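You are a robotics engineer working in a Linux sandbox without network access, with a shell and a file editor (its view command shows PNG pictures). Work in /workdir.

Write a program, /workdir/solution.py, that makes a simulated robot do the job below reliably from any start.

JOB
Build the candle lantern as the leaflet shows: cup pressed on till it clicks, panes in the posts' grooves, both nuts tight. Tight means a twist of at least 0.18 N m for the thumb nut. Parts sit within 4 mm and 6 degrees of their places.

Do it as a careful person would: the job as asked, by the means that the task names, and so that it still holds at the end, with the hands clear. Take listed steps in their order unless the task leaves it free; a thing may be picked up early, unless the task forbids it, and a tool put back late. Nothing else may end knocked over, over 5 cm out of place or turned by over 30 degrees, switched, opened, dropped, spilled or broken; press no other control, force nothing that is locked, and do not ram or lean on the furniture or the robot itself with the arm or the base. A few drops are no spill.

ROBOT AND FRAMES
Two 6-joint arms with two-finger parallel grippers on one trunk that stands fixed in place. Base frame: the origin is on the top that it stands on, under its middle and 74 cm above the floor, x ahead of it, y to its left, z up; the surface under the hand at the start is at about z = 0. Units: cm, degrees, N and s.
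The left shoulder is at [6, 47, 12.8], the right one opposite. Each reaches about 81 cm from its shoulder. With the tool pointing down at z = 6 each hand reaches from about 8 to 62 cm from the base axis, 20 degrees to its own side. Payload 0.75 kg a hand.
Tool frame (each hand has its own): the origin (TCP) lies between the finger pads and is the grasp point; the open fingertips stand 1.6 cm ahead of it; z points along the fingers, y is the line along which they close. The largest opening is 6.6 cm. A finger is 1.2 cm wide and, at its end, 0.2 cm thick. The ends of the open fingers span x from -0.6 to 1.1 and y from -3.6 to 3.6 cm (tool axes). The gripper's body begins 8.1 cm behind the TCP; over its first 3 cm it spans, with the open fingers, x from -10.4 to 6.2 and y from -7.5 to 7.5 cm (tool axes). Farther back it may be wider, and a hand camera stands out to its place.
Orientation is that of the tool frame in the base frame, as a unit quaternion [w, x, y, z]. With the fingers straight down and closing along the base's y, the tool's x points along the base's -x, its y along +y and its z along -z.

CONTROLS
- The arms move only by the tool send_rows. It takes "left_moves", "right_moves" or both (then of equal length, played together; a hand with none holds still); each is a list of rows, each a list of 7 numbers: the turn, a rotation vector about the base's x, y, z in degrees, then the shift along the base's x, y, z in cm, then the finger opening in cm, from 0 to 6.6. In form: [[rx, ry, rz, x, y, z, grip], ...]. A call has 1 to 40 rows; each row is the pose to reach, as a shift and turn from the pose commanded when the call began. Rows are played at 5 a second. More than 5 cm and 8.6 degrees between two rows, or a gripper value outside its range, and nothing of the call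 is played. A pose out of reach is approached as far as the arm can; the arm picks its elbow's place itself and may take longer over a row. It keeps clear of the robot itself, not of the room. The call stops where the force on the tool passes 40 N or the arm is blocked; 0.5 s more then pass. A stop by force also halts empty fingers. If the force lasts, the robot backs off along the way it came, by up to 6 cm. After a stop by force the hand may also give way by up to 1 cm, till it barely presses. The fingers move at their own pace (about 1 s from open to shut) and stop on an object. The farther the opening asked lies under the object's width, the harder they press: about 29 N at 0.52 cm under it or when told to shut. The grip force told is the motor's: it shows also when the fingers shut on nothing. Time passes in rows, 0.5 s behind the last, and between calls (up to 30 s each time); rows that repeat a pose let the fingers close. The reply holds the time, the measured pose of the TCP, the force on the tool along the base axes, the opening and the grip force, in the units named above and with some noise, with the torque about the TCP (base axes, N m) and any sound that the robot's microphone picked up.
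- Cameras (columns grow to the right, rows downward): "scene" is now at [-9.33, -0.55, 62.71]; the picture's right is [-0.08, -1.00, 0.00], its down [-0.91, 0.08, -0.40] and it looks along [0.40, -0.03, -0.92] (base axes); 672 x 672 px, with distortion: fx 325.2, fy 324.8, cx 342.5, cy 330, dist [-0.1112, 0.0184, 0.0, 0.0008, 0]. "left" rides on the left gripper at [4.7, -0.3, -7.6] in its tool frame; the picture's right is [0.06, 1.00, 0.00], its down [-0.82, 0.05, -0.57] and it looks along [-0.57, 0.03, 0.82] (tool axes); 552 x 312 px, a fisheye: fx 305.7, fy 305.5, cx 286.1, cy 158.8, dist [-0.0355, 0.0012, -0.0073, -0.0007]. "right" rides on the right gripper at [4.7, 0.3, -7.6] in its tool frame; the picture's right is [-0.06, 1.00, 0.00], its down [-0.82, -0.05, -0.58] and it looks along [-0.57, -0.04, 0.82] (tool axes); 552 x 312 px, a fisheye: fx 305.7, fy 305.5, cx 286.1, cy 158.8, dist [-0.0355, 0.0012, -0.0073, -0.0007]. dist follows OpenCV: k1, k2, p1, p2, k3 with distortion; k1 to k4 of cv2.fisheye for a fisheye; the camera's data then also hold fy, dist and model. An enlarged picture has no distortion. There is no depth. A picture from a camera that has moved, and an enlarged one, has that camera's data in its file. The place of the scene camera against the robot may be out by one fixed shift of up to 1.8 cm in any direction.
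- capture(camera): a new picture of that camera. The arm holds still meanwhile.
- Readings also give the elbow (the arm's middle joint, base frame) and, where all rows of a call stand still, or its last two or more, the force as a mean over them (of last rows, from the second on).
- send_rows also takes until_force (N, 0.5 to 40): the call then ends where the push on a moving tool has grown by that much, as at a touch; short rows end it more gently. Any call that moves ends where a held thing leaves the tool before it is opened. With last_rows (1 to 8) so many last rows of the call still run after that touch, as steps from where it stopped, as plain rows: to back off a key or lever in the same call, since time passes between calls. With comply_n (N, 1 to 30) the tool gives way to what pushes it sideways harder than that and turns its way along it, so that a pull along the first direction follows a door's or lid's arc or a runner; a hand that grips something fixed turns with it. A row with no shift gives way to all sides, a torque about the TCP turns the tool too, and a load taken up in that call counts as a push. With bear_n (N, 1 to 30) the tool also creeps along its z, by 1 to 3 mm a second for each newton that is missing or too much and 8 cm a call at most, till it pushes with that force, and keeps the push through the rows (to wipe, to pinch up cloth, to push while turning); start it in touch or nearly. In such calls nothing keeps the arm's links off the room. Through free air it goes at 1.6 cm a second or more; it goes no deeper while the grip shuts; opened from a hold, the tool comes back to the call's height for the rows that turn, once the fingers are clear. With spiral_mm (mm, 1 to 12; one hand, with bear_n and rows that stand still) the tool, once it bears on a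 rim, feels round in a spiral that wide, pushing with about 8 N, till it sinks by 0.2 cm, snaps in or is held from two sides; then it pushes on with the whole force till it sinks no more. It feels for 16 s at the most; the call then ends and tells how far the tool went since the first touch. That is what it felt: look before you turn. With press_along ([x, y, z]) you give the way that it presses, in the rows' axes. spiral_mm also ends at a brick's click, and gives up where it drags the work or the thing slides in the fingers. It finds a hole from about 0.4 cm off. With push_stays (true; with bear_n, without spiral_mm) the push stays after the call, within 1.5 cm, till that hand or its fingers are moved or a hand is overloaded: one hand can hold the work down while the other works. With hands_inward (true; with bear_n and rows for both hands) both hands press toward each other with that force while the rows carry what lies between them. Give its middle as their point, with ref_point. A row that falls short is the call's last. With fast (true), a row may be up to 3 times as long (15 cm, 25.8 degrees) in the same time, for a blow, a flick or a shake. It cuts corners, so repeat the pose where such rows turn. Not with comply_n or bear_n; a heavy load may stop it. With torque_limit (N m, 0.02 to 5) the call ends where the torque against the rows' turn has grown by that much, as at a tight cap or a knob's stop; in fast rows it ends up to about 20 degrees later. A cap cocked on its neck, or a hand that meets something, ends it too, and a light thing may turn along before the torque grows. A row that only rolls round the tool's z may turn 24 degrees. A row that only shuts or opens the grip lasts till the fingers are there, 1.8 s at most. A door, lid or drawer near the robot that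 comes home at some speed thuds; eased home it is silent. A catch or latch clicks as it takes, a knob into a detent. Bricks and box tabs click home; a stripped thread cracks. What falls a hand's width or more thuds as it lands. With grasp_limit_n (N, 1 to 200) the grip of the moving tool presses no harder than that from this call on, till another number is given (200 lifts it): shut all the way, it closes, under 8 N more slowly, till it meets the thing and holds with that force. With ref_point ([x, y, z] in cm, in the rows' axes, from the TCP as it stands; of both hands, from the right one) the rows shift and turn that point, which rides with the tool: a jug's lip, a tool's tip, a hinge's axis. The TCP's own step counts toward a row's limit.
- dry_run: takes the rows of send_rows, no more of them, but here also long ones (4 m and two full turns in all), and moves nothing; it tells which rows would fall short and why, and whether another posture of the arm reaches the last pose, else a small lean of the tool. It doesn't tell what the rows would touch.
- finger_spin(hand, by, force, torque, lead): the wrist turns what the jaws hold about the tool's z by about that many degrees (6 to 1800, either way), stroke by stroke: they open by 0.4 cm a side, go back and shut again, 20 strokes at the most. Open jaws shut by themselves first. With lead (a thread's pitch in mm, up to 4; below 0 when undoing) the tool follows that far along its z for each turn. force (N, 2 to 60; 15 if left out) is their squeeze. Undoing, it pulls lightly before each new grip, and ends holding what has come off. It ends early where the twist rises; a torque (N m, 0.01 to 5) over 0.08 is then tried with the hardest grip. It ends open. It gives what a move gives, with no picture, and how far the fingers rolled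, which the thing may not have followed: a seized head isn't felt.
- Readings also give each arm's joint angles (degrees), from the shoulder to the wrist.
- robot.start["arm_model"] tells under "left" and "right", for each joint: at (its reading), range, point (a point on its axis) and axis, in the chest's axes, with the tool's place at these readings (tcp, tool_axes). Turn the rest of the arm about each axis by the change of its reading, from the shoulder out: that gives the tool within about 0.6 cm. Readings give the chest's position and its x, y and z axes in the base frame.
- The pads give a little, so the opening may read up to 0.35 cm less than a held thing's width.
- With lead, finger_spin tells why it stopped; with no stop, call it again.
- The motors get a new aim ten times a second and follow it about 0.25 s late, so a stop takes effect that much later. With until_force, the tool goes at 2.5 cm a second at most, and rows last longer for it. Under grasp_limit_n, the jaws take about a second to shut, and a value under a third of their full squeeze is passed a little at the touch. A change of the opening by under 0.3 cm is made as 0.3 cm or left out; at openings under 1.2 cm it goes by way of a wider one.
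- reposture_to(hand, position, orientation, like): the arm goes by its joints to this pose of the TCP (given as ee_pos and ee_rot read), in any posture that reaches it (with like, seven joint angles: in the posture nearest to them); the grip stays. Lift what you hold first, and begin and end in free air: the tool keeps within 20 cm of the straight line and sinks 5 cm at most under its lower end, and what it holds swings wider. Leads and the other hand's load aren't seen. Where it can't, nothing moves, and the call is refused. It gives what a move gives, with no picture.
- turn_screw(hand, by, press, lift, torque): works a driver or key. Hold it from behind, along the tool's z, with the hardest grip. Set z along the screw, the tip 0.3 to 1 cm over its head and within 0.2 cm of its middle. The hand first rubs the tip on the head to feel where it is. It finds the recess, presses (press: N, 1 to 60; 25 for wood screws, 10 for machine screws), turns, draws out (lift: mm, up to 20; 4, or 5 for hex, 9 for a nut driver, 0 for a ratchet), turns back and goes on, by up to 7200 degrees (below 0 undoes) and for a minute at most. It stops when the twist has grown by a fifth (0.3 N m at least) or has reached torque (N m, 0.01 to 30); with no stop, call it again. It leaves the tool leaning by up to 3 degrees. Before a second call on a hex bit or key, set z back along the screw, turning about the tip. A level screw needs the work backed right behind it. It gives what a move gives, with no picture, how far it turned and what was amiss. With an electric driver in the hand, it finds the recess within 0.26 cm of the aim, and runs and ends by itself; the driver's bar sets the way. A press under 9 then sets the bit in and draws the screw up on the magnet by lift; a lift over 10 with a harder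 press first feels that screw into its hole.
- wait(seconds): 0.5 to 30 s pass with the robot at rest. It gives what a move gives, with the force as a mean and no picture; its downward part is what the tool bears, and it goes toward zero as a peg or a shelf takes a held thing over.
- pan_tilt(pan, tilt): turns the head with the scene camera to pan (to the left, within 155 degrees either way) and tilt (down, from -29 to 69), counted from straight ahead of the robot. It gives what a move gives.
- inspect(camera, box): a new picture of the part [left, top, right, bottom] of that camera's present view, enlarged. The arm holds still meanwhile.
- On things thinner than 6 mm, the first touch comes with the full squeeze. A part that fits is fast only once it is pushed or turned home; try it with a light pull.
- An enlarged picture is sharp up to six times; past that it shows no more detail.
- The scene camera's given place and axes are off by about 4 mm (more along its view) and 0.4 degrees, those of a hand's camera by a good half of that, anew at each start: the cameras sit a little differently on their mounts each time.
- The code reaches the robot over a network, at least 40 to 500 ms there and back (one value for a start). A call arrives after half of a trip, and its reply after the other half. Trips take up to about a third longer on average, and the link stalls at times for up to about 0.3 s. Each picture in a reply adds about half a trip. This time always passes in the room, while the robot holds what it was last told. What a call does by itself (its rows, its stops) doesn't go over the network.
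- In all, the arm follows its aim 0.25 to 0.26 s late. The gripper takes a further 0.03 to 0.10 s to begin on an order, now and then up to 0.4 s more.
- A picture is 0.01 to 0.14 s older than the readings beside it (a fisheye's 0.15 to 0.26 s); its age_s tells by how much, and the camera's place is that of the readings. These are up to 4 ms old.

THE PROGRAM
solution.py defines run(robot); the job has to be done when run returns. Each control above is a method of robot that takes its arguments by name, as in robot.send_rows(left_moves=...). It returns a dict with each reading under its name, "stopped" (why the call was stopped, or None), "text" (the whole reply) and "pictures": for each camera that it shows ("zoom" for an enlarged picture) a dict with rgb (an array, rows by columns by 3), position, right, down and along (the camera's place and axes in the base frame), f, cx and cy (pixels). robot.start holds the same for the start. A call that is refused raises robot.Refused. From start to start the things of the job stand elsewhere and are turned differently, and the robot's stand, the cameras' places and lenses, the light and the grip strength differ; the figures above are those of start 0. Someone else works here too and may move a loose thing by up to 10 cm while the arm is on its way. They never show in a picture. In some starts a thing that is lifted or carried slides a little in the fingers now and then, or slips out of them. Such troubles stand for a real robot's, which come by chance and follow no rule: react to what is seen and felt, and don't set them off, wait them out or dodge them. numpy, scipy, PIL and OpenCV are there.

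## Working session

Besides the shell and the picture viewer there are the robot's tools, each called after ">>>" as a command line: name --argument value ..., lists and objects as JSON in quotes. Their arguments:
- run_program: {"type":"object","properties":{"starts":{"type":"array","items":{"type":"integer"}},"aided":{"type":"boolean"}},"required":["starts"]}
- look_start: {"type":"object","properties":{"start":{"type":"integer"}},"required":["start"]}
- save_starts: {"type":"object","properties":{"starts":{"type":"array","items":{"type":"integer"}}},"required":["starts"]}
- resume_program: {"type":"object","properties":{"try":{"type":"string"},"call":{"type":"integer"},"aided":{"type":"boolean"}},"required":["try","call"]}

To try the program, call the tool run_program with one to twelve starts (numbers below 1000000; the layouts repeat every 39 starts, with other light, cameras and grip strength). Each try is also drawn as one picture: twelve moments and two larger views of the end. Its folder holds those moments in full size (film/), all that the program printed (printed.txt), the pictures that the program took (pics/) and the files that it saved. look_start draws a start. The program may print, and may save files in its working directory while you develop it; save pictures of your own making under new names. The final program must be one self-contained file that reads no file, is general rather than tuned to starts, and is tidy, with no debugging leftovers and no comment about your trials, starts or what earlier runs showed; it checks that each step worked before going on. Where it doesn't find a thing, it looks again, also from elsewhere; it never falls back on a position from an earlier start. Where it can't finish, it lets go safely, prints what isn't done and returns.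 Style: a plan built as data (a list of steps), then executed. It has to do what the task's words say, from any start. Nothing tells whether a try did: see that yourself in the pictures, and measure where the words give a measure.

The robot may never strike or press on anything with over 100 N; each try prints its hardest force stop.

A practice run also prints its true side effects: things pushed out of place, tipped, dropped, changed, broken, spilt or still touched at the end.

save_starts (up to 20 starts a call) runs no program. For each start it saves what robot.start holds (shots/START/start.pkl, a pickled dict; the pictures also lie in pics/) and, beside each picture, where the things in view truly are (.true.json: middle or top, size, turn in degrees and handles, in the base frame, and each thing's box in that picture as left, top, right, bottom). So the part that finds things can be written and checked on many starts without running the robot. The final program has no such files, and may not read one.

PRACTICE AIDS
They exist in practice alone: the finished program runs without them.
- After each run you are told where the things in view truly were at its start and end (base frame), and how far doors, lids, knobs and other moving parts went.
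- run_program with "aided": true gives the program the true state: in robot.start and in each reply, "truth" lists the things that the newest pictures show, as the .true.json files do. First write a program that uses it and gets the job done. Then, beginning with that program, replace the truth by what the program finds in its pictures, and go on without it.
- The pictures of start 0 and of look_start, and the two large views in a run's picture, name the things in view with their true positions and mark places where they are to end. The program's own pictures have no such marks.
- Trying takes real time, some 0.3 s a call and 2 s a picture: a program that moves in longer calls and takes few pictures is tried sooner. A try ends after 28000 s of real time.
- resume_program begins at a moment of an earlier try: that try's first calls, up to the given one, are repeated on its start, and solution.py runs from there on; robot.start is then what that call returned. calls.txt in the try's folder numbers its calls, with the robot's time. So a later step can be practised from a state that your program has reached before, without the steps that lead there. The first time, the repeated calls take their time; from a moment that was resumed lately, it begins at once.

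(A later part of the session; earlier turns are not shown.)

```bash
cd /workdir && sed -n 2200,2720p solution.py
```

```text
        points = np.c_[apply(self.frame, self.kind.points) + height * Z, np.ones(len(self.kind.points))]
        return arm.linkage.stretch(np.swapaxes(sites @ points.T, -1, -2)[..., :3]).min(-1)


ORDER = (CUP, CANDLE, CORNER_POST, GLASS, TOP_FRAME, HOOD, STRAP, NUT)
PROBES = 0.09 * np.array([(0, 0, 0), (0, 0, 0), (0, 1, 0), (0, -1, 0), (1, 0, 0), (-1, 0, 0), (1, 1, 0), (-1, -1, 0)])
TIGHT = 0.23   # the twist, in N m and with the wrist's friction, that a tight nut resists
FIRM = 0.28    # the twist that a nut is given, if the fingers do not slip first
THREAD = 0.65  # how far over the strap a nut meets its thread
SHORT = 0.09   # and how far over it a nut waits for the other
AJAR = 3.4     # the opening in which the fingers go back round a nut


def movable(thing):
    return isinstance(thing, Part) and thing.kind in SMALL and thing.parent is None


class Builder(Mover):

    def __init__(self, robot):
        super().__init__(robot)
        self.filled, self.stopped_over = [], False
        self.under_way = None, None, None  # the arm, the seat and the part

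    def spare(self, kind):
        """The known parts of a kind that are not built in yet."""
        return [part for part in self.parts(kind) if all(seat.part is not part for seat in self.filled)]

    def lift_for(self, part):
        if part.parent is self.base:
            clear = {CUP: 0, CANDLE: 6.5, CORNER_POST: 5.0, GLASS: 18.0, HOOD: 0}.get(part.kind, ROD_TOP + 1.0)
            return max(2.5, clear - part.place[2])
        return super().lift_for(part)

    # ------------------------------------------------------------ a site for the base

    def arms_for(self, seat, site=None):
        """The arms that reach a seat at a site and, for a part that cannot stand on the table, also its rack."""
        racked = [part for part in self.spare(seat.kind) if part.parent in self.parts(POST_RACK, PANE_RACK)]
        return [arm for arm in self.arms if (site is None or seat.stretch(arm, site) < Linkage.STRETCH)
                and all(arm.linkage.stretch(part.place + 12 * Z) < 62 for part in racked)]

    def site_costs(self, sites, seats):
        """For each site: how hard the arms must stretch, and how many parts would have to change hands."""
        costs = np.zeros(len(sites))
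        for seat in seats:
            parts, options = self.spare(seat.kind), [np.full(len(sites), np.inf)]
            for arm in self.arms_for(seat):
                stretch = seat.stretch(arm, sites)
                strain = np.where((stretch > 35) & (stretch < 58.7), 0.4 * (stretch - 57.5).clip(0), np.inf)
                handed = parts and all(arm.linkage.stretch(part.place + 6 * Z) > 58 for part in parts)
                options.append(strain + bool(handed) * (3.0 if seat.kind is TOP_FRAME else 1.2))
            costs += np.min(options, 0)
        return costs

    def reaches(self, site, seats):
        """Whether the hands have room at all these seats with the base at a site."""
        start, self.base.pose = self.base.pose, site
        loose = [part for part in self.parts() if part.kind in SMALL and part.parent is None]
        try:
            for seat in seats:
                tools = [site @ seat.frame @ flat(0, 0, turn) @ grip for grip in seat.kind.grips(0)
                         for turn in ([0] if len(seat.kind.holds) > 4 else np.arange(0, 360, seat.kind.period))]
                spaces = [self.space(arm, loose + self.rig.bodies(), opening=seat.kind.opening)
                          for arm in self.arms_for(seat, site)]
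                if not any(self.grip_cost(space, seat.kind, tool, seat.rise) < np.inf for space in spaces for tool in tools):
                    return False
            return True
        finally:
            self.base.pose = start

    def sites(self, seats):
        """Sites from which the seats can be filled, those that make the least work first."""
        others = [thing for thing in self.things if thing not in self.rig.bodies() and not thing.rides_on(self.base)]
        grid = np.mgrid[16:42:1.5, -24:24:1.0, 15:180:15].reshape(3, -1).T
        costs = self.site_costs(np.array([flat(*site) for site in grid]), seats)
        costs += (length(grid[:, :2] - self.base.place[:2]) / 100 + (19 - grid[:, 0]).clip(0) / 10
                  + np.abs(wrap(grid[:, 2] - yaw_of(self.base.pose), 180)) / 400)
        for k, thing in product(np.flatnonzero(costs < np.inf), others):
            room = gap(BASE.shape, flat(*grid[k]), thing.shape, thing.pose) if costs[k] < np.inf else FAR
            costs[k] += (FAR - room) / 20 if room > (1.4 if movable(thing) else 2.5) else 1.0 if movable(thing) else np.inf
        taken = []
        for k in np.argsort(costs)[:np.sum(costs < np.inf)]:
            if all(length((grid[k] - other) * [1, 1, 0.1]) > 2.5 for other in taken):
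                taken.append(grid[k])
                yield flat(*grid[k])

    def best_carry(self, site, loose):
        """The carry to a site that needs the fewest of the loose parts cleared away: its cost, itself and those."""
        best = np.inf, None, None
        hemmed = [part for part in loose if length(part.place - site[:3, 3]) < 26
                  and not any(self.takes(arm, part, part.pose, site) for arm in self.arms)
                  and any(self.takes(arm, part, part.pose, flat(99, 0)) for arm in self.arms)]
        for carry in Carry.options(self, site):
            blocking = list(dict.fromkeys(carry.in_the_way() + hemmed))
            cost = len(blocking) + carry.lift / 5
            if cost < best[0] and set(blocking) <= set(loose) and carry.find_holds(blocking):
                best = cost, carry, blocking
        return best

    def choose_carry(self, sites, seats):
        """Of the first few sites that the base can be carried to, the best: cost, carry and what is in its way."""
        carries, loose = [], [part for part in self.parts() if movable(part) and self.gets_at(part)]
        for count, site in enumerate(sites):
            cost, carry, blocking = self.best_carry(site, loose) if self.reaches(site, seats) else (np.inf, None, None)
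            if carry:
                carries.append((cost + self.site_costs(site[None], seats)[0] + count / 20, carry, blocking))
            if len(carries) == 4 or count == 24:
                break
        return min(carries, key=lambda item: item[0], default=(np.inf, None, None))

    def place_base(self, seats):
        """Bring the base to where the hands can fill these seats from straight above, or to a stop on the way."""
        cost, carry, blocking = self.choose_carry(self.sites(seats), seats)
        stops = sorted((flat(*stop) for stop in product((20, 24, 28, 32), (-4, 1, 6, 11), (60, 90, 120))),
                       key=lambda stop: length(offset(stop, flat(25, 3, 80)) * [1, 1, 0, 0, 0, 0.2]))
        if cost > 5 and not self.stopped_over:
            self.stopped_over = True
            cost, carry, blocking = min((cost, carry, blocking), self.choose_carry(stops, []), key=lambda item: item[0])
        if not carry:
            raise Trouble("the base cannot be brought within reach")
        for part in sorted(blocking, key=lambda part: -part.kind.height):
            wanted = [arm for seat in seats if seat.kind is part.kind for arm in self.arms_for(seat, carry.site)]
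            nearest = min(wanted or [self.glazier()], key=lambda arm: length(part.place - arm.linkage.shoulder))
            self.shift(part, nearest, carry.poses)
        self.park()
        self.carry_base(carry)
        self.audit()

    def make_room(self):
        """Move the tall parts that the posts would keep the hands from."""
        posts = Body("posts", rack_shape(SOCKET + 1.1, SOCKET + 1.1, BOARD + POST + TENON), self.base.pose)
        for part in filter(movable, self.parts(STRAP, HOOD)):
            if not part.fallen() and not self.gets_at(part, [posts]) and self.gets_at(part):
                self.shift(part, self.glazier())

    # ------------------------------------------------------------ putting a part in

    def pose_of(self, seat):
        """A seat's pose in the room, shifted and turned along with the parts that lead into it."""
        frame = seat.frame
        if seat.guides and all(guide.part for guide, _ in seat.guides):
            drawn = np.array([apply(guide.frame @ guide.turn, point) for guide, point in seat.guides])
            found = np.array([apply(guide.part.local, point) for guide, point in seat.guides])
            turn = np.degrees(np.cross(unit(drawn[1] - drawn[0]), unit(found[1] - found[0]))[2])
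            frame = moved(frame, np.r_[(found - drawn).mean(0)[:2], 0, 0, 0, turn])
        return (seat.rack or self.base).pose @ frame @ seat.turn

    def shaky(self, parts):
        """Parts of the lantern or in a rack, as loose as they sit there."""
        play = {CORNER_POST: (0.03, 1.5), TOP_FRAME: (0.04, 0.2), HOOD: (0.05, 0.5), STRAP: (0.06, 0.4), NUT: (0.03, 0)}
        leaning = [Loose(part, 0.02, (1.5, 0.1, 0.1), axes=part.pose[:3, :3])
                   for part in parts if part.parent is self.pane_rack]
        return leaning + [Loose(part, (shift, shift, 0.02), (0.1, 0.1, turn))
                          for part in parts if part.kind in play for shift, turn in [play[part.kind]]]

    def work_views(self, arm, part, holder):
        deck = self.deck if self.deck.parent is holder else holder
        return [self.sight.view(arm), self.sight.view(None, outline_points([part, deck]))]

    def look_at_work(self, arm, part, slack, views=None, rack=None):
        """Fit a part, held or put in, and the lantern or a rack to pictures from the hand and from the head."""
        holder = rack or self.base
        others = [other for other in self.family(holder) if other is not part]
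        views = views or self.work_views(arm, part, holder)
        for _ in range(2):
            loose = [self.in_hand(arm, slack) if part is arm.held else Loose(part, 0.15 * slack, 1.5 * slack),
                     on_table(holder, 0.15 * slack, 0.5 * slack), *self.shaky(others)]
            if self.sight.measure(arm, views, [part, *others], loose, least=0.4, rest=0.4):
                return
            self.sight.measure(None, views, others, [on_table(holder, 0.8, 3)])
        raise Trouble(f"the {part.name} or the {holder.name} is not where it should be")

    def hardest(self, seats):
        """Of the seats that are still empty, the one that is hardest to reach."""
        return max((seat for seat in seats if seat.part is None), key=lambda seat: min(
            [seat.stretch(arm, self.base.pose) for arm in self.arms_for(seat)] or [0]))

    def take(self, way, seat):
        seat.turn = inv(self.base.pose @ seat.frame) @ way.goal
        self.under_way = way.arm, seat, way.part
        self.pick(way)

    def fetch(self, seats, stage):
        """Get a part for one of the seats into a hand that reaches that seat.

        Where no hand has a way, the base is stood elsewhere for the rest of the stage, or the part is brought nearer.
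        """
        kind = seats[0].kind
        self.search(*LARGE)
        self.tidy_up(kind)
        self.search(*LARGE, *[kind] * (not self.spare(kind)))
        self.stopped_over = False
        for _ in range(5):
            seat, parts = self.hardest(seats), self.spare(kind)
            parts = [part for part in parts if part.parent is self.base] or parts
            if not parts or self.missing(BASE):
                raise Trouble(f"no {kind.name if self.base in self.things else 'base'} is to be seen")
            way = cheapest(self.way(part, self.base.pose @ seat.frame, seat.rise) for part in parts)
            if way:
                return self.take(way, seat)
            rest = [seat for seat in stage if seat.part is None]
            if not self.reaches(self.base.pose, rest) and self.deck.parent is not self.base:
                self.place_base(rest)
            elif self.arms_for(seat, self.base.pose) and parts[0].parent is None:
                self.bring_nearer(*min(product(parts, self.arms_for(seat, self.base.pose)),
                                       key=lambda pair: pair[1].linkage.stretch(pair[0].place)))
        raise Trouble(f"there is no way to bring the {kind.name} to its seat")

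    def bring_nearer(self, part, arm):
        """Move a part to where an arm can take it or, if no hand gets at it, move away what stands beside it."""
        if self.gets_at(part):
            self.shift(part, arm)
        elif neighbour := self.beside(part):
            self.shift(neighbour, self.glazier())
        else:
            self.distrust(part)
            raise Trouble(f"no hand gets at the {part.name}")

    def swung(self, arm, seat):
        """How far any corner of the held part has moved in the fingers since it was last seen."""
        part, loose = arm.held, self.in_hand(arm, 2.5)
        fit = Fit(self.work_views(arm, part, seat.rack or self.base), [part], [loose], self.sight.screens()).search()
        way = length(apply(part.local, part.shape.cloud) - apply(loose.first, part.shape.cloud)).max()
        loose.undo()
        return way if fit.quality() > 0.4 else np.inf

    def insert(self, arm, seat):
        """Lower the held part through the seat's entries, feeling for them, until it rests."""
        rig, part = self.rig, arm.held

        def tool(height, shift=np.zeros(3)):
            return self.pose_of(seat) @ pose(shift + height * Z) @ inv(part.local)

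        for _ in range(3):
            self.bring(arm, self.pose_of(seat) @ pose(seat.rise * Z))
            reached = all(arm.linkage.solve(tool(height), Linkage.STRETCH + 0.4) is not None for height in (0, seat.rise))
            if reached and self.sunk(part) < 0.55 * part.kind.overlap:
                break
            self.grip_anew(arm)
        self.hover(arm, [tool(seat.rise + more) for more in (0.8, 0)])
        self.look_at_work(arm, part, 1.0, rack=seat.rack)
        rig.slide(arm, tool(seat.entries[0] + 0.7), 0.5)
        for entry in seat.entries:
            for probe in PROBES:
                if rig.creep(arm, tool(entry + 0.5), part.local[:3, 3], 0.4) > 0.6:
                    raise Trouble(f"the {part.name} meets something on its way in")
                self.look_at_work(arm, part, 0.4, rack=seat.rack)
                left = rig.creep(arm, tool(entry - 0.45, probe), part.local[:3, 3])
                if 0.15 <= left < 0.9 and part.kind is TOP_FRAME:
                    rig.rub(arm, tool(entry), 0.22, 3.0)
                    left = rig.creep(arm, tool(entry - 0.45), part.local[:3, 3])
                if left < 0.15:
                    break
                rig.slide(arm, tool(entry + 1.0), 0.5)
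            else:
                raise Trouble(f"the {part.name} does not go in")
        if part.kind in (GLASS, STRAP) and self.swung(arm, seat) > 0.45:
            raise Trouble(f"a corner of the {part.name} has caught")
        rig.creep(arm, tool(min(0.5 + seat.thread, entry - 0.4)), part.local[:3, 3], 0.8, 12)
        left = rig.creep(arm, tool(-0.6), part.local[:3, 3], 0.2)

    def click_home(self, arm):
        """Press the held part down, harder and harder, till it clicks."""
        rig, joints = self.rig, arm.joints
        for force in (8, 13, 18, 22, 26, 29, 31):
            if "snap" in rig.heard or rig.push(arm, joints, force):
                break
        rig.ease(arm)
        if "snap" not in rig.heard:
            raise Trouble(f"the {arm.held.name} does not click")

    def install(self, seats, stage):
        """Fill one of these seats; stage are all the seats that are filled with the base at one site."""
        arm, seat, part = self.under_way
        if all(seat.part for seat in seats):
            return
        if part not in self.parts() or part.parent not in (self.base, arm.hand):
            self.under_way = None, None, None
            self.fetch(seats, stage)
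        elif not arm.held and not self.sits(seat, part):
            way = self.way(part, self.base.pose @ seat.frame, seat.rise)
            if not way:
                raise Trouble(f"there is no way to take the {part.name} out again")
            self.take(way, seat)
        arm, seat, part = self.under_way
        if arm.held:
            self.rig.heard = ""
            self.insert(arm, seat)
            if seat.kind is CUP:
                self.click_home(arm)
                part.pose = self.pose_of(seat)
            self.release(arm, self.base)
            views = self.work_views(arm, part, self.base)
            if not self.sits(seat, part):
                places = [part.local, inv(self.base.pose) @ self.pose_of(seat) @ pose(THREAD * seat.thread * Z)]
                self.sight.likeliest(views, [part], places, lambda: Loose(part, 0.15, 1.5))
            self.look_at_work(arm, part, 1.0, views)
        if not self.sits(seat, part):
            raise Trouble(f"the {part.name} does not sit right")
        seat.part, self.under_way = part, (None, None, None)
        self.filled.append(seat)

    def sits(self, seat, part, screwed=False):
        miss = offset(part.pose, self.pose_of(seat))
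        miss[2] -= np.clip(miss[2], 0, 0 if screwed else seat.thread)
        return length(miss[:3]) < 0.35 and length(miss[3:5] if part.kind.round else miss[3:]) < 5

    # ------------------------------------------------------------ screwing

    def roll_room(self, seat):
        """The nearer of the hands that have room to turn a nut, with the widest roll that it has there."""
        place = apply(self.base.pose @ seat.frame, 2.2 * Z)
        for arm in sorted(self.arms, key=lambda arm: seat.stretch(arm, self.base.pose)):
            space, bearing = self.space(arm, [seat.part, *self.rig.bodies()], opening=AJAR), bearing_of(arm, place)
            joints = arm.linkage.solve(pose(place, hand_down(bearing)))
            if joints is None:
                continue
            rolls = np.arange(-160, 161, 5)
            room = np.array([space.clearance(joints + roll * np.eye(6)[5]) for roll in rolls])
            for span in (80, 70, 60, 50, 40):
                least = np.lib.stride_tricks.sliding_window_view(room, span // 5 + 1).min(1)
                if least.max() > 0.2:
                    return Swing(arm, bearing - rolls[least.argmax()] - span / 2 - yaw_of(self.base.pose), span)
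        raise Trouble(f"no hand has room to turn the {seat.name}")

    def nut_grip(self, seat, roll=0.0, inset=0.0):
        """The tool at a nut, which lies inset along the pads from the axis of the roll."""
        heading = yaw_of(self.base.pose) + seat.swing.heading
        return pose(seat.part.place + 2.0 * Z + inset * rot(heading * Z) @ X, hand_down(heading - roll))

    def reach_nut(self, seat):
        """Bring the open fingers round a nut; gives the arm and its roll."""
        seat.swing = seat.swing or self.roll_room(seat)
        arm = seat.swing.arm
        if length(arm.hand.place - self.nut_grip(seat)[:3, 3]) > 0.7:
            self.back_off(arm)
            arm.opening = AJAR
            self.hover(arm, [NUT.clear_of(self.nut_grip(seat), 1.5)])
            self.look_at_work(arm, seat.part, 1.0)
            self.rig.slide(arm, NUT.clear_of(self.nut_grip(seat), 0.5))
            self.rig.settle(arm, NUT.clear_of(self.nut_grip(seat), 0.5), within=0.12)
            if self.rig.creep(arm, self.nut_grip(seat), step=0.5) > 0.4:
                raise Trouble(f"the fingers do not get round the {seat.name}")
        return arm, seat.swing.span

    def wind_up(self, arm, seat, inset, sense=1):
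        """Centre the open fingers on a nut, at the start of their roll."""
        tool, arm.opening = self.nut_grip(seat, -sense * seat.swing.span / 2, inset), AJAR
        self.rig.slide(arm, tool, 4.0)
        self.rig.settle(arm, tool)
        self.rig.ease(arm)

    def gap_under(self, seat):
        return apply(inv(self.deck.pose), seat.part.place)[2] - FRAME - FOOT

    def spin(self, seat, strokes):
        """Turn a nut by some quick strokes, down or, below 0, up."""
        (arm, span), sense = self.reach_nut(seat), np.sign(strokes)
        step = sense * span / 4
        stroke = [(0, 0.0), *[(step, 0.0)] * 4, (0, 0.0), (0, AJAR), *[(-step, AJAR)] * 4]
        self.wind_up(arm, seat, PAD / 3, sense)
        for count in ((abs(strokes) + 1) // 2, abs(strokes) // 2):
            if self.rig.roll(arm, stroke * count + [(0, AJAR)] * 2):
                raise Trouble(f"the {seat.name} does not turn freely")
        rise = min(-strokes * PITCH * span / 360, max(THREAD - self.gap_under(seat), 0))
        seat.part.local = shifted(seat.part.local, rise * Z)
        self.look_at_work(arm, seat.part, 0.7)

    def run_down(self, seat):
        """Run a nut down till it is just short of the strap."""
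        advance = PITCH * self.reach_nut(seat)[1] / 360
        for _ in range(12):
            strokes = min(6, round((self.gap_under(seat) - SHORT) / advance))
            if strokes < 2:
                return
            self.spin(seat, strokes)
        raise Trouble(f"the {seat.name} does not run down")

    def run_up(self, seat):
        """Undo a nut till it is near the end of its thread, and then by four more turns."""
        beyond = 0
        for _ in range(16):
            self.spin(seat, -6)
            beyond += 6 * seat.swing.span * (self.gap_under(seat) > THREAD - 0.28)
            if beyond >= 4 * 360:
                return
        raise Trouble(f"the {seat.name} does not come off")

    def twist(self, arm, span, limit):
        """A stroke in steps, till the nut resists a twist of limit or slides off the pads.

        Gives the twist after each step, and whether the nut has stayed between the pads.
        """
        felt, rolled, held = [0.0], 0, True
        while rolled < span and felt[-1] < limit and held:
            step = min(10 if felt[-1] > limit - 0.06 else 20, span - rolled)
            if self.rig.roll(arm, [(0, 0.0), (step, 0.0), (0, 0.0), (0, 0.0)]):
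                raise Trouble("the fingers lose the nut")
            rolled, held = rolled + step, arm.width > NUT.width - 0.27
            felt.append(arm.moment[2])
        self.rig.roll(arm, [(0, AJAR), *[(-rolled / 4, AJAR)] * 4, (0, AJAR), (0, AJAR)])
        return felt[1:], held

    def screw_home(self, seat):
        """Tighten a nut; gives whether it was tight already."""
        (arm, span), peaks = self.reach_nut(seat), []
        for stroke in range(14):
            self.wind_up(arm, seat, PAD)
            felt, held = self.twist(arm, span, FIRM if stroke else TIGHT)
            if not stroke and max(felt[:2]) >= TIGHT:
                return True
            seat.part.local = shifted(seat.part.local, -np.clip(self.gap_under(seat), 0, PITCH * span / 360) * Z)
            peaks.append(max(felt))
            if stroke % 4 == 3 or not held:
                self.look_at_work(arm, seat.part, 0.7 if held else 2.0)
            if peaks[-1] >= FIRM or sum(peak >= TIGHT for peak in peaks) == 3:
                return False
        raise Trouble(f"the {seat.name} does not get tight")

    def tighten(self, seats):
        """Tighten the nuts by turns, as each eases the other, till both are found to be tight already."""
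        in_a_row = 0
        for seat in seats * 6:
            in_a_row = in_a_row + 1 if self.screw_home(seat) else 0
            if in_a_row >= len(seats) and all(self.sits(seat, seat.part, screwed=True) for seat in seats):
                return
        raise Trouble("the nuts do not stay tight")

    # ------------------------------------------------------------ trouble, and the end

    def back_off(self, arm):
        """Draw a hand out of the work: an empty one along its fingers, a full one upward."""
        if arm.held and arm.width < arm.held.kind.width_in(arm.held.grip) * 0.5:
            self.forget(arm.held)
            arm.held.attach(None)
            arm.held = None
        if not arm.held and arm.opening < arm.width + 0.3 and arm.opening < WIDE:
            self.rig.grip([arm], min(arm.width + 1.0, WIDE))
        for _ in range(10):
            way = Z if arm.held else -arm.hand.pose[:3, 2]
            path = arm.line(shifted(arm.hand.pose, 2 * way))
            if path is None or self.space(arm).clearance(arm.joints) > 1.2:
                break
            self.rig.withdraw(arm, path)

    def look_below(self, part):
        """Look whether a part that has left the fingers has dropped back into its rack, or on into its seat."""
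        (parent, local), (_, seat, taken), lost_at = part.home, self.under_way, part.pose
        places = [(parent, parent.pose @ local)] if parent else []
        if taken is part and length((self.pose_of(seat) - lost_at)[:2, 3]) < 4:
            places += [(self.base, self.pose_of(seat) @ pose(rise * Z)) for rise in (THREAD * seat.thread, *seat.entries)]
        for part.parent, part.pose in places:
            if self.sight.measure(None, [self.sight.view(None, outline_points([part]))], [part], [Loose(part, 0.1, 1.5)]):
                self.things.append(part)
                return
        part.parent, part.pose = None, lost_at

    def put_back(self, arm):
        """Put the held part into its rack, if it has one, or else on the table."""
        part, (parent, local) = arm.held, arm.held.home
        if part.rack:
            parent, local = part.rack, inv(part.rack.pose) @ Righter(self, part, arm).best_slot(part.grip)
            depth = parent.kind.height - apply(local, part.shape.cloud)[:, 2].min()
            self.insert(arm, Seat("slot", part.kind, local, [depth], rack=parent))
        else:
            self.lower(arm, self.spot_for(arm) if parent else local)
        self.release(arm, part.rack)

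    def beside(self, part):
        """The nearest of the loose parts that stand close by a part, or None."""
        gaps = {other: gap(part.shape, part.pose, other.shape, other.pose)
                for other in self.parts() if other is not part and movable(other) and not other.fallen()}
        return min((other for other in gaps if gaps[other] < 2.5), key=gaps.get, default=None)

    def stand_up(self, part):
        """Right a fallen part; a post or a pane goes back into its rack."""
        for _ in range(10):
            part.pose, way = Righter.best_way(self, part)
            if way:
                self.pick(way)
                if part.rack and lean_of(way.goal) < 5:
                    self.put_back(way.arm)
                else:
                    self.put_down(way.arm, way.goal)
            elif part.kind is GLASS:
                Raiser(self, part).go_on()
            elif neighbour := self.beside(part):
                self.shift(neighbour, self.glazier())
            else:
                self.doubt(part)
                break
            if not part.fallen():
                return
        raise Trouble(f"there is no way to stand the {part.name} up")

    def vacate(self, seat):
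        seat.part = None
        self.filled.remove(seat)

    def take_off(self, part):
        """Take a part off the lantern, into its rack or onto the table."""
        for seat in [seat for seat in self.filled if seat.part is part]:
            if seat.thread:
                self.run_up(seat)
            self.vacate(seat)
        for arm in self.arms:
            self.back_off(arm)
        if not part.rack:
            return self.shift(part, self.glazier())
        way = cheapest(self.way(part, slot) for slot in Righter(self, part, self.left).goals(None, 0))
        if not way:
            raise Trouble(f"there is no way to take the {part.name} out")
        self.pick(way)
        self.put_back(way.arm)

    def tidy_up(self, kind):
        """Find what has been dropped or knocked over, and right it; take off what belongs on after a kind of part."""
        for part in self.missing():
            if part.lost and part.kind.holds:
                self.hunt(part)
```

```bash
cd /workdir && sed -n 2720,3168p solution.py
```

```text
                self.hunt(part)
        for later in ORDER[:ORDER.index(kind):-1]:
            for part in self.parts(later):
                if part.parent is self.base:
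                    self.take_off(part)
        for part in sorted(filter(Part.fallen, self.parts()), key=lambda part: -apply(part.pose, part.shape.bounds[0])[2]):
            self.stand_up(part)

    def regroup(self, afresh):
        """Draw the hands back and look round; a held part is put back to start afresh, or if it has no seat to go to."""
        for seat in self.filled:
            seat.swing = None
        for arm in self.arms:
            self.back_off(arm)
        self.park(*[arm for arm in self.arms if not arm.held])
        for part in self.missing():
            if part.home:
                self.look_below(part)
        if self.sight.table is not None:
            self.look_round()
        for arm in self.arms:
            if arm.held and (afresh or arm.held not in self.under_way):
                self.put_back(arm)

    def locate(self, seat, part, overview):
        """Look from close by for a part in or over its seat; gives whether it is there."""
        first, seated = part.local, inv(self.base.pose) @ self.pose_of(seat)
        for roll in (0, 70, -70):
            arm, view = self.peer(apply(part.pose, part.shape.bounds[0]), roll)
            places = [first, *[seated @ pose(height * Z) for height in (0, *seat.entries)]]
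            for shift, turn, least in ((0.15, 1.5, self.sight.GOOD), (0.9, 6, 0.55)):
                self.sight.likeliest([view, overview], [part], places, lambda: anyhow(part, shift, turn))
                if self.sight.measure(arm, [view, overview], [part], [anyhow(part, 0.2, 2)], least):
                    return True
                part.local = first
        return False

    def audit(self):
        """Take the hands away, if they are empty, and see that the parts on the base are still where they were put."""
        parts, (_, last_seat, last) = self.family(self.base), self.under_way
        if self.base not in self.things or len(parts) == 1 or any(arm.held for arm in self.arms):
            return
        for arm in self.arms:
            self.back_off(arm)
        self.park()
        view, loose = self.sight.view(None, outline_points(parts)), [on_table(self.base, 0.3, 1), *self.shaky(parts)]
        fit = Fit([view], parts, loose, self.sight.screens()).search()
        for item in loose:
            item.undo()
        doubted = [seat for seat in self.filled if fit.seen[seat.part] > 25 and fit.quality(seat.part) < 0.35]
        for seat, part in [(seat, seat.part) for seat in doubted] + [(last_seat, last)] * (last in parts):
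            if not self.locate(seat, part, view):
                self.doubt(part)
        gone = [seat for seat in doubted if seat.part not in self.parts() or not self.sits(seat, seat.part)]
        for seat in gone:
            self.vacate(seat)
            self.under_way = None, None, None
        self.park()
        if gone:
            raise Setback("out of its seat: " + ", ".join(seat.name for seat in gone))

    def give_up(self):
        """Put what is held back where it was taken from, and take the hands away."""
        self.regroup(True)
        self.park()


# ---------------------------------------------------------------- righting a fallen part

class Righter:
    """A fallen part is gripped aslant and put down slanting the other way: upright, or first on its side elsewhere."""

    def __init__(self, shop, part, arm):
        self.shop, self.part, self.arm, self.kind = shop, part, arm, part.kind
        self.space = shop.space(arm, [part, *shop.rig.bodies()], opening=part.kind.opening)

    @cached_property
    def finisher(self):
        """Who goes on with a part that has been laid elsewhere: the arm by its rack, if it has one."""
        return Righter(self.shop, self.part, self.shop.arm_by(self.part.rack)) if self.part.rack else self

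    @cached_property
    def spots(self):
        return list(islice(self.shop.free_spots(self.part, self.finisher.arm), 0, 240, 20))

    @classmethod
    def best_way(cls, shop, part):
        """The part's pose, with the end up that is to be its top, and the best way to right it or None."""
        sides = sorted(set(part.kind.leans) - {0, 180}, key=lambda lean: abs(lean - lean_of(part.pose)))
        righters, best = [cls(shop, part, arm) for arm in shop.arms], (6.0, part.pose, None)
        for leans in ([0], *[[side, 0] for side in sides[:1]]):
            for righter, flip in product(righters, part.kind.flips):
                way = cheapest(islice(righter.ways(part.pose @ flip, leans), 40 // len(leans)**2))
                if way and (way.cost + 6 * (len(leans) - 1) < best[0] or not best[2]):
                    best = way.cost + 6 * (len(leans) - 1), part.pose @ flip, way
            if best[0] < 6:
                break
        return best[1:]

    def cost(self, tool):
        return self.shop.grip_cost(self.space, self.kind, tool, 3.5) if tool[2, 2] < -0.4 else np.inf

    def grips(self, frame, lean):
        """The grips on the part at a pose that suit a turn to a lean, each with its cost, the cheapest first."""
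        tilts = [side * ((lean_of(frame) + lean) / 2 + more) for more in (0, 12, -12) for side in (1, -1)]
        tools = [frame @ grip for tilt in tilts for grip in self.kind.grips(tilt, lying=True)]
        level = min(abs(tool[2, 1]) for tool in tools) + 0.05
        tools = [shifted(tool, rise * Z) for tool in tools if abs(tool[2, 1]) < level for rise in (0, 0.35, 0.7)]
        usual = apply(frame, self.kind.points[0])
        grips = [(self.cost(tool) + 1 + tool[2, 2] + min(1, length(apply(tool, self.kind.point) - usual) / 2),
                  inv(frame) @ tool) for tool in tools]
        return sorted((item for item in grips if item[0] < np.inf), key=lambda item: item[0])

    def goals(self, grip, lean):
        """Poses of the part at a lean: on the table, or in the empty slots of its rack."""
        rack = self.part.rack
        if rack and not lean:
            filled = [other.local for other in self.shop.parts() if other.parent is rack]
            return [rack.pose @ slot @ flat(0, 0, turn) for _, slot in rack.kind.stock
                    if all(length((slot - other)[:2, 3]) > 2 for other in filled)
                    for turn in range(0, 360, 180 if self.kind is GLASS else 90)]
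        axes = min((rot(side * lean * grip[:3, 1]) for side in (1, -1)), key=lambda axes: axes[2] @ grip[:3, 2])
        goals = (flat(*spot[:2, 3], yaw) @ self.kind.resting(axes) for spot in self.spots for yaw in range(0, 360, 45))
        return (goal for goal in goals if self.space.distance(self.kind.shape, goal) > 2)

    def best_slot(self, grip):
        return min(self.goals(grip, 0), key=lambda goal: self.cost(goal @ grip))

    def ways(self, frame, leans):
        """Ways to take the part from a pose to the first of some leans, from where it can go on to the others."""
        for taking, grip in self.grips(frame, leans[0]):
            for goal in self.goals(grip, leans[0]):
                cost = taking + self.cost(goal @ grip)
                onward = (way for flip in self.kind.flips for way in islice(self.finisher.ways(goal @ flip, leans[1:]), 4))
                if cost < np.inf and (not leans[1:] or any(way.cost < 6 for way in onward)):
                    yield Way(cost, self.part, self.arm, grip, goal)


# ---------------------------------------------------------------- raising a pane that lies flat

PLATE = Shape().box(PANE / 2, 4.15, 0, 0.32)  # a pane that lies along x
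ON_PLATE = pose((-PANE / 2, 0, 0.16), np.c_[Y, Z, X])
TIPS = np.array([0.35, 0, 1.6])               # between the fingertips, in the tool's frame
SPREAD = 4.4                                  # the opening in which the fingertips drag or push a pane
ANGLES = (0, 0, 0, 0, 0.7, 1.6, 3.2, 5.5, 9, 15, 21, 27, 33, 28, 38, 32, 44)  # of a pane as its edge is lifted


def fingertips(place, heading, tilt=0.0):
    return pose(place, hand_down(heading, tilt)) @ pose(-TIPS)


def plate_of(part):
    """Where a pane that lies down is, seen from above."""
    along = part.pose[:3, 2]
    return flat(*apply(part.pose, PANE / 2 * Z)[:2], np.degrees(np.arctan2(along[1], along[0])))


def cell_of(plate):
    return *np.rint(plate[:2, 3] / 2.5), round(yaw_of(plate))


class Raiser:
    """A pane is too wide to be gripped where it lies, so it is dragged to its rack and tipped up against that."""

    def __init__(self, shop, part):
        self.shop, self.part, self.arm, self.rig = shop, part, shop.glazier(), shop.rig
        self.without, self.opening = [part, *shop.rig.bodies()], SPREAD

    def room(self, plate, props=()):
        """How near the pane comes, at a pose, to the table's edge or to anything but its props."""
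        things = [thing for thing in self.shop.things if thing not in (*self.without, *props)]
        return min([gap(PLATE, plate, thing.shape, thing.pose) for thing in things]
                   + [FAR * self.shop.sight.over_table(plate[:3, 3], 8)])

    def best_track(self, tracks):
        """Of some lists of poses for the tool, the first along which the hand has room; or None."""
        space = self.shop.space(self.arm, self.without, opening=self.opening)
        for tools in tracks:
            tools = [shifted(tools[0], 2.5 * Z), *tools]
            postures = [space.linkage.solve(tool) for tool in tools]
            if (all(joints is not None for joints in postures) and np.abs(np.diff(postures, axis=0)).max() < 30
                    and all(space.clearance(joints, table=False) > 0.7 for joints in postures)):
                return tools[1:]
        return None

    def checked(self, plates, holds, force, props=()):
        """A move of the pane through poses, as its end, the tool's poses and the force down; None if there is no room."""
        least = min(self.room(plates[0], props) - 0.05, 0.7)
        tools = all(self.room(plate, props) > least for plate in plates[::-1]) and self.best_track(holds)
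        return (plates[-1], tools, force) if tools else None

    def drag(self, start, shift, point=0.32 * Z, props=()):
        """The fingertips press on a point of the pane; that shifts it, but does not turn it."""
        plates = straight(start, shifted(start, shift), 1.0)
        return self.checked(plates, ([plate @ fingertips(point, heading, tilt) for plate in plates]
                                     for tilt in (0, 20, -20) for heading in range(0, 360, 45)),
                            9.0 if self.opening else 6.0, props)

    def way_off(self, props):
        """The shortest drag, by a low corner or edge, that takes the pane off what it lies on, and not uphill; or None."""
        start, up = plate_of(self.part), self.part.pose[:3, 1] * np.sign(self.part.pose[2, 1])
        points = apply(self.part.pose @ inv(ON_PLATE), np.mgrid[-5.1:6:5.1, -2.8:3:2.8, 0.16:1].reshape(3, -1).T) + 0.16 * up
        points = points[points[:, 2] < points[:, 2].min() + 0.5]
        spans = (3, 4.5, 6, 8, 10, 13) if props else (8, 6, 4)
        for spare, span, way in product((0.8, -FAR), spans, ring(1, 0, sides=12)):
            if way @ up > -0.02 and self.room(shifted(start, span * way)) > spare:
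                for point in sorted(points, key=lambda point: -point @ way)[:2]:
                    move = self.drag(start, span * way, apply(inv(start), point), props)
                    if move:
                        return move
        return None

    def pull_clear(self, props):
        """Drag the pane off its props with the shut fingers, or else move the nearest part out of the way."""
        shop, part, self.opening = self.shop, self.part, 0.0
        move, plate = self.way_off(props), plate_of(part)
        if move:
            self.make(*move)
            shop.doubt(part)
            shop.park()
            shop.look_round()
            shop.hunt(part)
            if part not in shop.things:
                raise Trouble("the pane is not to be seen")
            return
        near = [other for other in shop.parts() if movable(other) and length(other.place - plate[:3, 3]) < 16]
        near = [other for other in near if other not in props and shop.gets_at(other)]
        if not near:
            raise Trouble("there is no room to pull the pane clear")
        shop.shift(min(near, key=lambda other: length(other.place - plate[:3, 3])), self.arm, [plate, shop.base.pose])

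    def swing(self, start, end, turn):
        """The fingertips push a long edge near one end; that turns the pane about a point beyond its other end."""
        side = end * np.sign(turn)
        plates = [start @ flat(-12.5 * end, 0, angle) @ flat(12.5 * end, 0) for angle in np.linspace(0, turn, 12)]
        track = [start @ flat(0, -1.3 * side), *plates]
        return self.checked(plates, ([plate @ fingertips((3.4 * end, -4.7 * side, 0), heading) for plate in track]
                                     for heading in (90, -90)), 0.0)

    def arc(self, wall):
        """The tool's poses as one fingertip pushes the pane to a wall, lifts it, and gets under it to a grip."""
        def track(tilt, side):
            axes, finger = rot(-tilt * Y) @ hand_down(90 * side), TIPS + side * SPREAD / 2 * Y
            places = [(-PANE - spare, 0, 0.06) for spare in (2.7, 1.8, 0.9, 0.2)]
            places += [rot(angle * Y) @ (-PANE, 0, 0.06) - 0.25 * np.sin(np.radians(angle)) * X for angle in ANGLES]
            places += [rot(angle * Y) @ (1.4 - PANE, 0, 0) for angle in np.linspace(20, 79 - tilt, 6)]
            foot = wall @ pose((-0.16, 0, 0), axes @ hand_down(0).T)
            return [wall @ pose(place, axes) @ pose(-finger) for place in places] + [foot @ GLASS.grips(0)[0]]

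        return self.best_track(track(tilt, side) for tilt in (17, 27) for side in (1, -1))

    def walls(self):
        """Poses at the foot of the rack's sides, with x into it, at which the pane can be tipped up."""
        rack = self.shop.pane_rack
        sides = [flat(0, 0, turn) @ flat(-5.2, along) for turn in (0, 180) for along in (0, -5.5, 5.5)]
        walls = [rack.pose @ side for side in sides + [flat(0, 0, turn) @ flat(-10.0, 0) for turn in (90, 270)]]
        return [wall for wall in walls if self.room(wall @ flat(-PANE / 2 - 1.2, 0)) > 0.8 and self.arc(wall)]

    def route(self):
        """The fewest moves that bring the pane square in front of a wall, and that wall; or None."""
        walls, start = self.walls(), plate_of(self.part)
        queue, seen = [(start, [])], set()
        for plate, moves in islice(queue, 400 * bool(walls)):
            turns = [wrap(yaw_of(wall) - yaw_of(plate), 180) for wall in walls]
            for wall in sorted((wall for wall, turn in zip(walls, turns) if abs(turn) < 10),
                               key=lambda wall: length((wall - plate)[:2, 3])):
                shift = apply(wall, (-PANE / 2 - 1.3, 0, 0)) - plate[:3, 3]
                last = [self.drag(plate, shift)] if length(shift) > 0.7 else []
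                if all(last):
                    return moves + last, wall
            options = [self.swing(plate, end, turn) for end in (1, -1)
                       for turn in {round(np.clip(turn, -45, 45)) for turn in turns if abs(turn) >= 10}]
            options += [self.drag(plate, shift) for span in (3.5, 8) for shift in ring(span, 0, sides=8)
                        if cell_of(shifted(plate, shift)) not in seen]
            for move in filter(None, options):
                if cell_of(move[0]) not in seen:
                    seen.add(cell_of(move[0]))
                    queue.append((move[0], moves + [move]))
        return None

    def clear_route(self):
        """A route, with the small parts moved out of it where it cannot go round them."""
        shop, found = self.shop, self.route()
        if not found:
            loose = [part for part in shop.parts() if movable(part)]
            self.without += loose
            found = self.route()
            if not found:
                raise Trouble("there is no room to raise the pane")
            stops = [plate_of(self.part), *[move[0] for move in found[0]], found[1] @ flat(-PANE / 2, 0)]
            plates = [plate for leg in pairwise(stops) for plate in straight(*leg, 3.0)]
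            for part in loose:
                if min(gap(BASE.shape.block_around, plate, part.shape, part.pose) for plate in plates) < 0.5:
                    shop.shift(part, self.arm, [*plates, shop.base.pose])
            del self.without[-len(loose):]
        return found

    def touch(self, tool):
        """Bring the fingertips down at a pose till they touch; gives how much higher that is."""
        self.arm.opening = self.opening
        self.shop.hover(self.arm, [shifted(tool, rise * Z) for rise in (4, 2.5)])
        self.rig.slide(self.arm, shifted(tool, 1.0 * Z))
        self.rig.settle(self.arm, shifted(tool, 0.8 * Z), TIPS, 0.2)
        depth = apply(tool, TIPS)[2] + 0.9
        return self.rig.creep(self.arm, shifted(tool, -depth * Z), TIPS) - depth

    def lift_off(self):
        self.rig.slide(self.arm, shifted(self.arm.hand.pose, 3 * Z))

    def skim(self, tools):
        """Lead the fingertips through poses just over the table; gives how much higher than thought that is."""
        rise, bands = self.touch(tools[0]), self.arm.play.bands
        for tool in tools:
            self.rig.slide(self.arm, shifted(tool, (rise + 0.15) * Z))
            self.arm.play.bands = bands
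        return rise

    def make(self, end, tools, force):
        if force:
            rise = self.touch(tools[0]) + 0.05
            pull = 0.12 * unit((tools[-1] - tools[0])[:3, 3]) - Z
            for tool in (tools[0], tools[-1]):
                self.rig.bear(self.arm, shifted(tool, rise * Z), force * pull, 1.0)
        else:
            rise = self.skim(tools)
        self.lift_off()
        self.part.pose = end @ ON_PLATE

    def lift_edge(self, wall, tools, rise):
        """Press one fingertip low on the pane's edge and lift that by friction, till the finger slips under it."""
        arm, aside, ahead, force = self.arm, np.zeros(3), 0.0, 1.0
        tip = TIPS - np.sign(tools[0][2, 1]) * SPREAD / 2 * Y
        for tool, angle in zip(tools, ANGLES):
            inward = wall[:3, :3] @ rot(angle * Y) @ X
            force += angle == 0 and arm.squeeze < 5
            tool, aside = shifted(tool, rise * Z + ahead * inward), aside - (aside @ inward) * inward
            self.rig.bear(arm, shifted(tool, aside), force * inward - 0.7 * (angle < 2) * Z, 0.06 + angle / 70)
            miss = apply(tool, tip) - apply(arm.hand.pose, tip)
            if miss @ inward < -0.5 and angle:
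                return
            aside, ahead = aside + 0.4 * miss, ahead + min(0.07 - miss @ inward, 0.2)
        raise Trouble("the finger does not get under the pane")

    def tip_up(self, wall):
        """Tip the pane up against a wall, and grip it."""
        tools = self.arc(wall)
        self.lift_edge(wall, tools[4:], self.skim(tools[:4]) + 0.03)
        height = self.arm.hand.place[2]
        for tool in tools[4 + len(ANGLES):-1]:
            if tool[2, 3] > height:
                self.rig.slide(self.arm, tool)
        self.rig.slide(self.arm, tools[-1], 0.8)
        grip = GLASS.grips(0)[0]
        self.part.pose = tools[-1] @ inv(grip)
        self.shop.close_on(self.arm, self.part, grip)

    def go_on(self):
        """Make the next move; the last one ends with the pane in its rack."""
        shop, part, plate = self.shop, self.part, plate_of(self.part)
        props = [thing for thing in shop.things
                 if thing not in self.without and gap(PLATE, plate, thing.shape, thing.pose) < 0.2]
        if apply(part.pose, PANE / 2 * Z)[2] > (0.55 if props else 0.8):
            self.pull_clear(props)
            return
        part.pose, part.askew = plate @ ON_PLATE, False
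        shop.spot(shop.peer(plate[:3, 3], 20)[0], part, 0.8)
        moves, wall = self.clear_route()
        if moves:
            self.make(*moves[0])
        else:
            self.tip_up(wall)
            shop.put_back(self.arm)


# ---------------------------------------------------------------- the plan

def make_plan():
    """The steps, each a name, a method of the builder and its arguments, in the leaflet's order."""
    top, deck = BOARD + POST, BOARD + POST + FRAME
    cup = Seat("cup", CUP, flat(0, 0, 0, BOARD), [0.7])
    candle = Seat("candle", CANDLE, flat(0, 0, 0, BOARD + 1.4), [2.0])
    posts = [Seat(f"post {k + 1}", CORNER_POST, flat(a * SOCKET, b * SOCKET, 180 + 90 * k, BOARD), [TENON])
             for k, (a, b) in enumerate(CORNERS)]
    panes = [Seat(f"pane {k + 1}", GLASS, flat(0, 0, 90 * k) @ flat(0, SOCKET, 0, BOARD), [POST + TENON, POST],
                  [(posts[k], (0.7, 0, POST)), (posts[(k + 1) % 4], (0, 0.7, POST))]) for k in range(4)]
    frame = Seat("top frame", TOP_FRAME, flat(0, 0, 0, top), [ROD_TOP - top, TENON])
    hood = Seat("hood", HOOD, flat(0, 0, 0, deck - 0.8), [0.8], [(frame, 3 * X), (frame, -3 * X)])
    strap = Seat("strap", STRAP, flat(0, 0, 0, deck), [ROD_TOP - deck])
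    nuts = [Seat(f"nut {k + 1}", NUT, flat(x, 0, 0, deck + FOOT), [ROD_TOP - deck - FOOT], thread=1.0)
            for k, x in enumerate((ROD, -ROD))]
    lower, upper = [cup, candle, *posts], [*panes, frame, hood, strap, *nuts]
    return [
        ("clear the view", Builder.wake),
        ("find the parts", Builder.survey),
        ("learn the arms' errors", Builder.calibrate),
        ("find the hidden parts", Builder.search),
        ("press the cup on", Builder.install, [cup], lower),
        ("put the candle in", Builder.install, [candle], lower),
        ("make room round the base", Builder.make_room),
        *[(f"put post {k + 1} in", Builder.install, posts, lower) for k in range(4)],
        ("check the posts", Builder.audit),
        *[(f"slide pane {k + 1} in", Builder.install, panes, upper) for k in range(4)],
        ("check the panes", Builder.audit),
        ("put the top frame on", Builder.install, [frame], upper),
        ("put the hood in", Builder.install, [hood], upper),
        ("put the strap on", Builder.install, [strap], upper),
        ("check the top", Builder.audit),
        *[(f"set nut {k + 1} on its rod", Builder.install, nuts, upper) for k in range(2)],
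        # A nut tightened alone would lever the frame off the posts, so both are run down first.
        *[(f"run nut {k + 1} down", Builder.run_down, nuts[k]) for k in range(2)],
        ("check the nuts", Builder.audit),
        ("tighten the nuts", Builder.tighten, nuts[::-1]),
        ("check the lantern", Builder.audit),
    ]


def carry_out(builder, step, tries=15):
    """Do a step, regrouping after each trouble; gives whether it is done."""
    name, action, *arguments = step
    for attempt in range(tries):
        try:
            if attempt:
                builder.regroup(afresh=attempt % 3 == 0)
                builder.audit()
            action(builder, *arguments)
            return True
        except (Trouble, builder.rig.robot.Refused) as trouble:
            print(f"{name}: {trouble}")
    return False


def run(robot):
    builder, plan = Builder(robot), make_plan()
    steps, first = list(plan), [step[1] for step in plan].index(Builder.install)
    for _ in range(5):
        try:
            while steps and carry_out(builder, steps[0]):
                del steps[0]
            break
        except Setback as setback:
            print(setback)
            steps = plan[first:]
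    if steps:
        for _ in range(3):
            if carry_out(builder, ("let go", Builder.give_up), 1):
                break
        print("not done:", "; ".join(name for name, *_ in steps))
    else:
        print("the lantern is built")
```

```bash
cd /workdir && cat runs/095_start228/printed.txt | head -8; echo; sed -n 745,800p runs/095_start228/calls.txt | cut -c1-200; ls runs/095_start228/pics | awk -F_ '$1>=745 && $1<=830' | grep png | tr '\n' ' '; echo; cat sol_dev.py | head -80; cat build.py; ls src
```

```text
slide pane 1 in: the nut is not where it was
put the top frame on: the frame meets something on its way in
put the top frame on: the frame is not to be seen in the fingers
put the top frame on: no base is to be seen
put the top frame on: no base is to be seen
put the top frame on: no base is to be seen
put the top frame on: no base is to be seen
put the top frame on: no hand gets at the frame

745 1154.7 s send_rows
746 1154.7 s capture
747 1157.5 s send_rows
748 1157.6 s capture
749 1161.6 s send_rows
750 1161.6 s capture
751 1167.1 s send_rows
752 1170.5 s send_rows
753 1170.5 s capture
754 1173.1 s send_rows
755 1173.2 s capture
756 1176.1 s send_rows
757 1176.2 s capture
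758 1177.8 s send_rows
759 1179.1 s send_rows
760 1182.2 s send_rows
761 1182.2 s capture
762 1186.1 s capture
763 1193.3 s send_rows
764 1193.4 s capture
765 1196.4 s send_rows
766 1196.5 s capture
767 1199.2 s send_rows
768 1199.3 s capture
769 1203.3 s send_rows
770 1203.3 s capture
771 1209.0 s send_rows
772 1212.4 s send_rows
773 1212.5 s capture
774 1215.0 s send_rows
775 1215.1 s capture
776 1218.1 s send_rows
777 1218.1 s capture
778 1221.3 s send_rows
779 1221.3 s capture
780 1228.8 s send_rows
781 1228.8 s capture
782 1231.9 s send_rows
783 1231.9 s capture
784 1234.7 s send_rows
785 1234.8 s capture
786 1238.7 s send_rows
787 1238.8 s capture
788 1244.4 s send_rows
789 1247.8 s send_rows
790 1247.8 s capture
791 1250.4 s send_rows
792 1250.5 s capture
793 1253.5 s send_rows
794 1253.6 s capture
795 1255.1 s send_rows
796 1256.5 s send_rows
797 1259.5 s send_rows
798 1259.6 s capture
799 1263.5 s capture
800 1270.8 s send_rows
745_zoom.png 747_left.png 748_zoom.png 750_left.png 751_zoom.png 771_scene.png 773_left.png 774_zoom.png 778_scene.png 779_scene.png 781_right.png 783_right.png 785_right.png 787_right.png 790_left.png 792_left.png 794_left.png 796_scene.png 798_right.png 800_right.png 802_right.png 804_right.png 807_left.png 809_left.png 811_left.png 815_scene.png 816_scene.png 818_right.png 820_right.png 822_right.png 824_right.png 827_left.png 829_left.png 
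import sys; sys.path.insert(0,'/workdir')
def run(robot):
    import harness as H
    H.cv2.setNumThreads(1); H.LIMIT[:]=1750,5
    b=H.main(robot,until='check the lantern')
    nuts=[s for s in H.LAST['seats'].values() if s.swing]
    if len(nuts)==2 and H.LAST.get('until'):
        for seat in nuts:
            arm,span=b.reach_nut(seat); b.wind_up(arm,seat,0.25); H.log('VERIFY',H.np.array(b.twist(arm,span,0.2)[0]))
        print('finished',H.carry_out(b,H.LAST['plan'][-1],2))
"""concatenate src/*.py into final.py, without dev lines"""
import glob,re,ast,sys
text=''.join(open(f).read() for f in sorted(glob.glob('/workdir/src/*.py')))
lines=[l for l in text.split('\n') if not re.match(r'\s*(log|spy)\(',l)]
head=open('/workdir/head.txt').read()
out=head+'\n'.join(lines)
tree=ast.parse(out)
assert 'log(' not in out and 'spy(' not in out
open('/workdir/final.py','w').write(out)
# unused names, long lines
for fn in ast.walk(tree):
    if isinstance(fn,ast.FunctionDef):
        st={n.id for n in ast.walk(fn) if isinstance(n,ast.Name) and isinstance(n.ctx,ast.Store)}|{a.arg for a in fn.args.args}
        ld={n.id for n in ast.walk(fn) if isinstance(n,ast.Name) and isinstance(n.ctx,ast.Load)}
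        un=st-ld-{'_','self','cls'}
        if un: print('unused in',fn.name,un)
words=re.findall(r'\w+',out)
for n in ast.walk(tree):
    if isinstance(n,(ast.FunctionDef,ast.ClassDef)) and words.count(n.name)<2 and n.name not in('__init__','run'): print('never used',n.name)
for n in tree.body:
    if isinstance(n,ast.Assign):
        for t in ast.walk(n.targets[0]):
            if isinstance(t,ast.Name) and words.count(t.id)<2: print('never used',t.id)
long=[(i+1,len(l)) for i,l in enumerate(out.split('\n')) if len(l)>125]
print(len(out.split('\n')),'lines; long:',long)
a_geom.py
b_shape.py
c_parts.py
d_view.py
e_kin.py
f_arm.py
g_plan.py
h_sight.py
i_hunt.py
j_job.py
k_move.py
l_build.py
l_fallen.py
l_flat.py
m_plan.py
```

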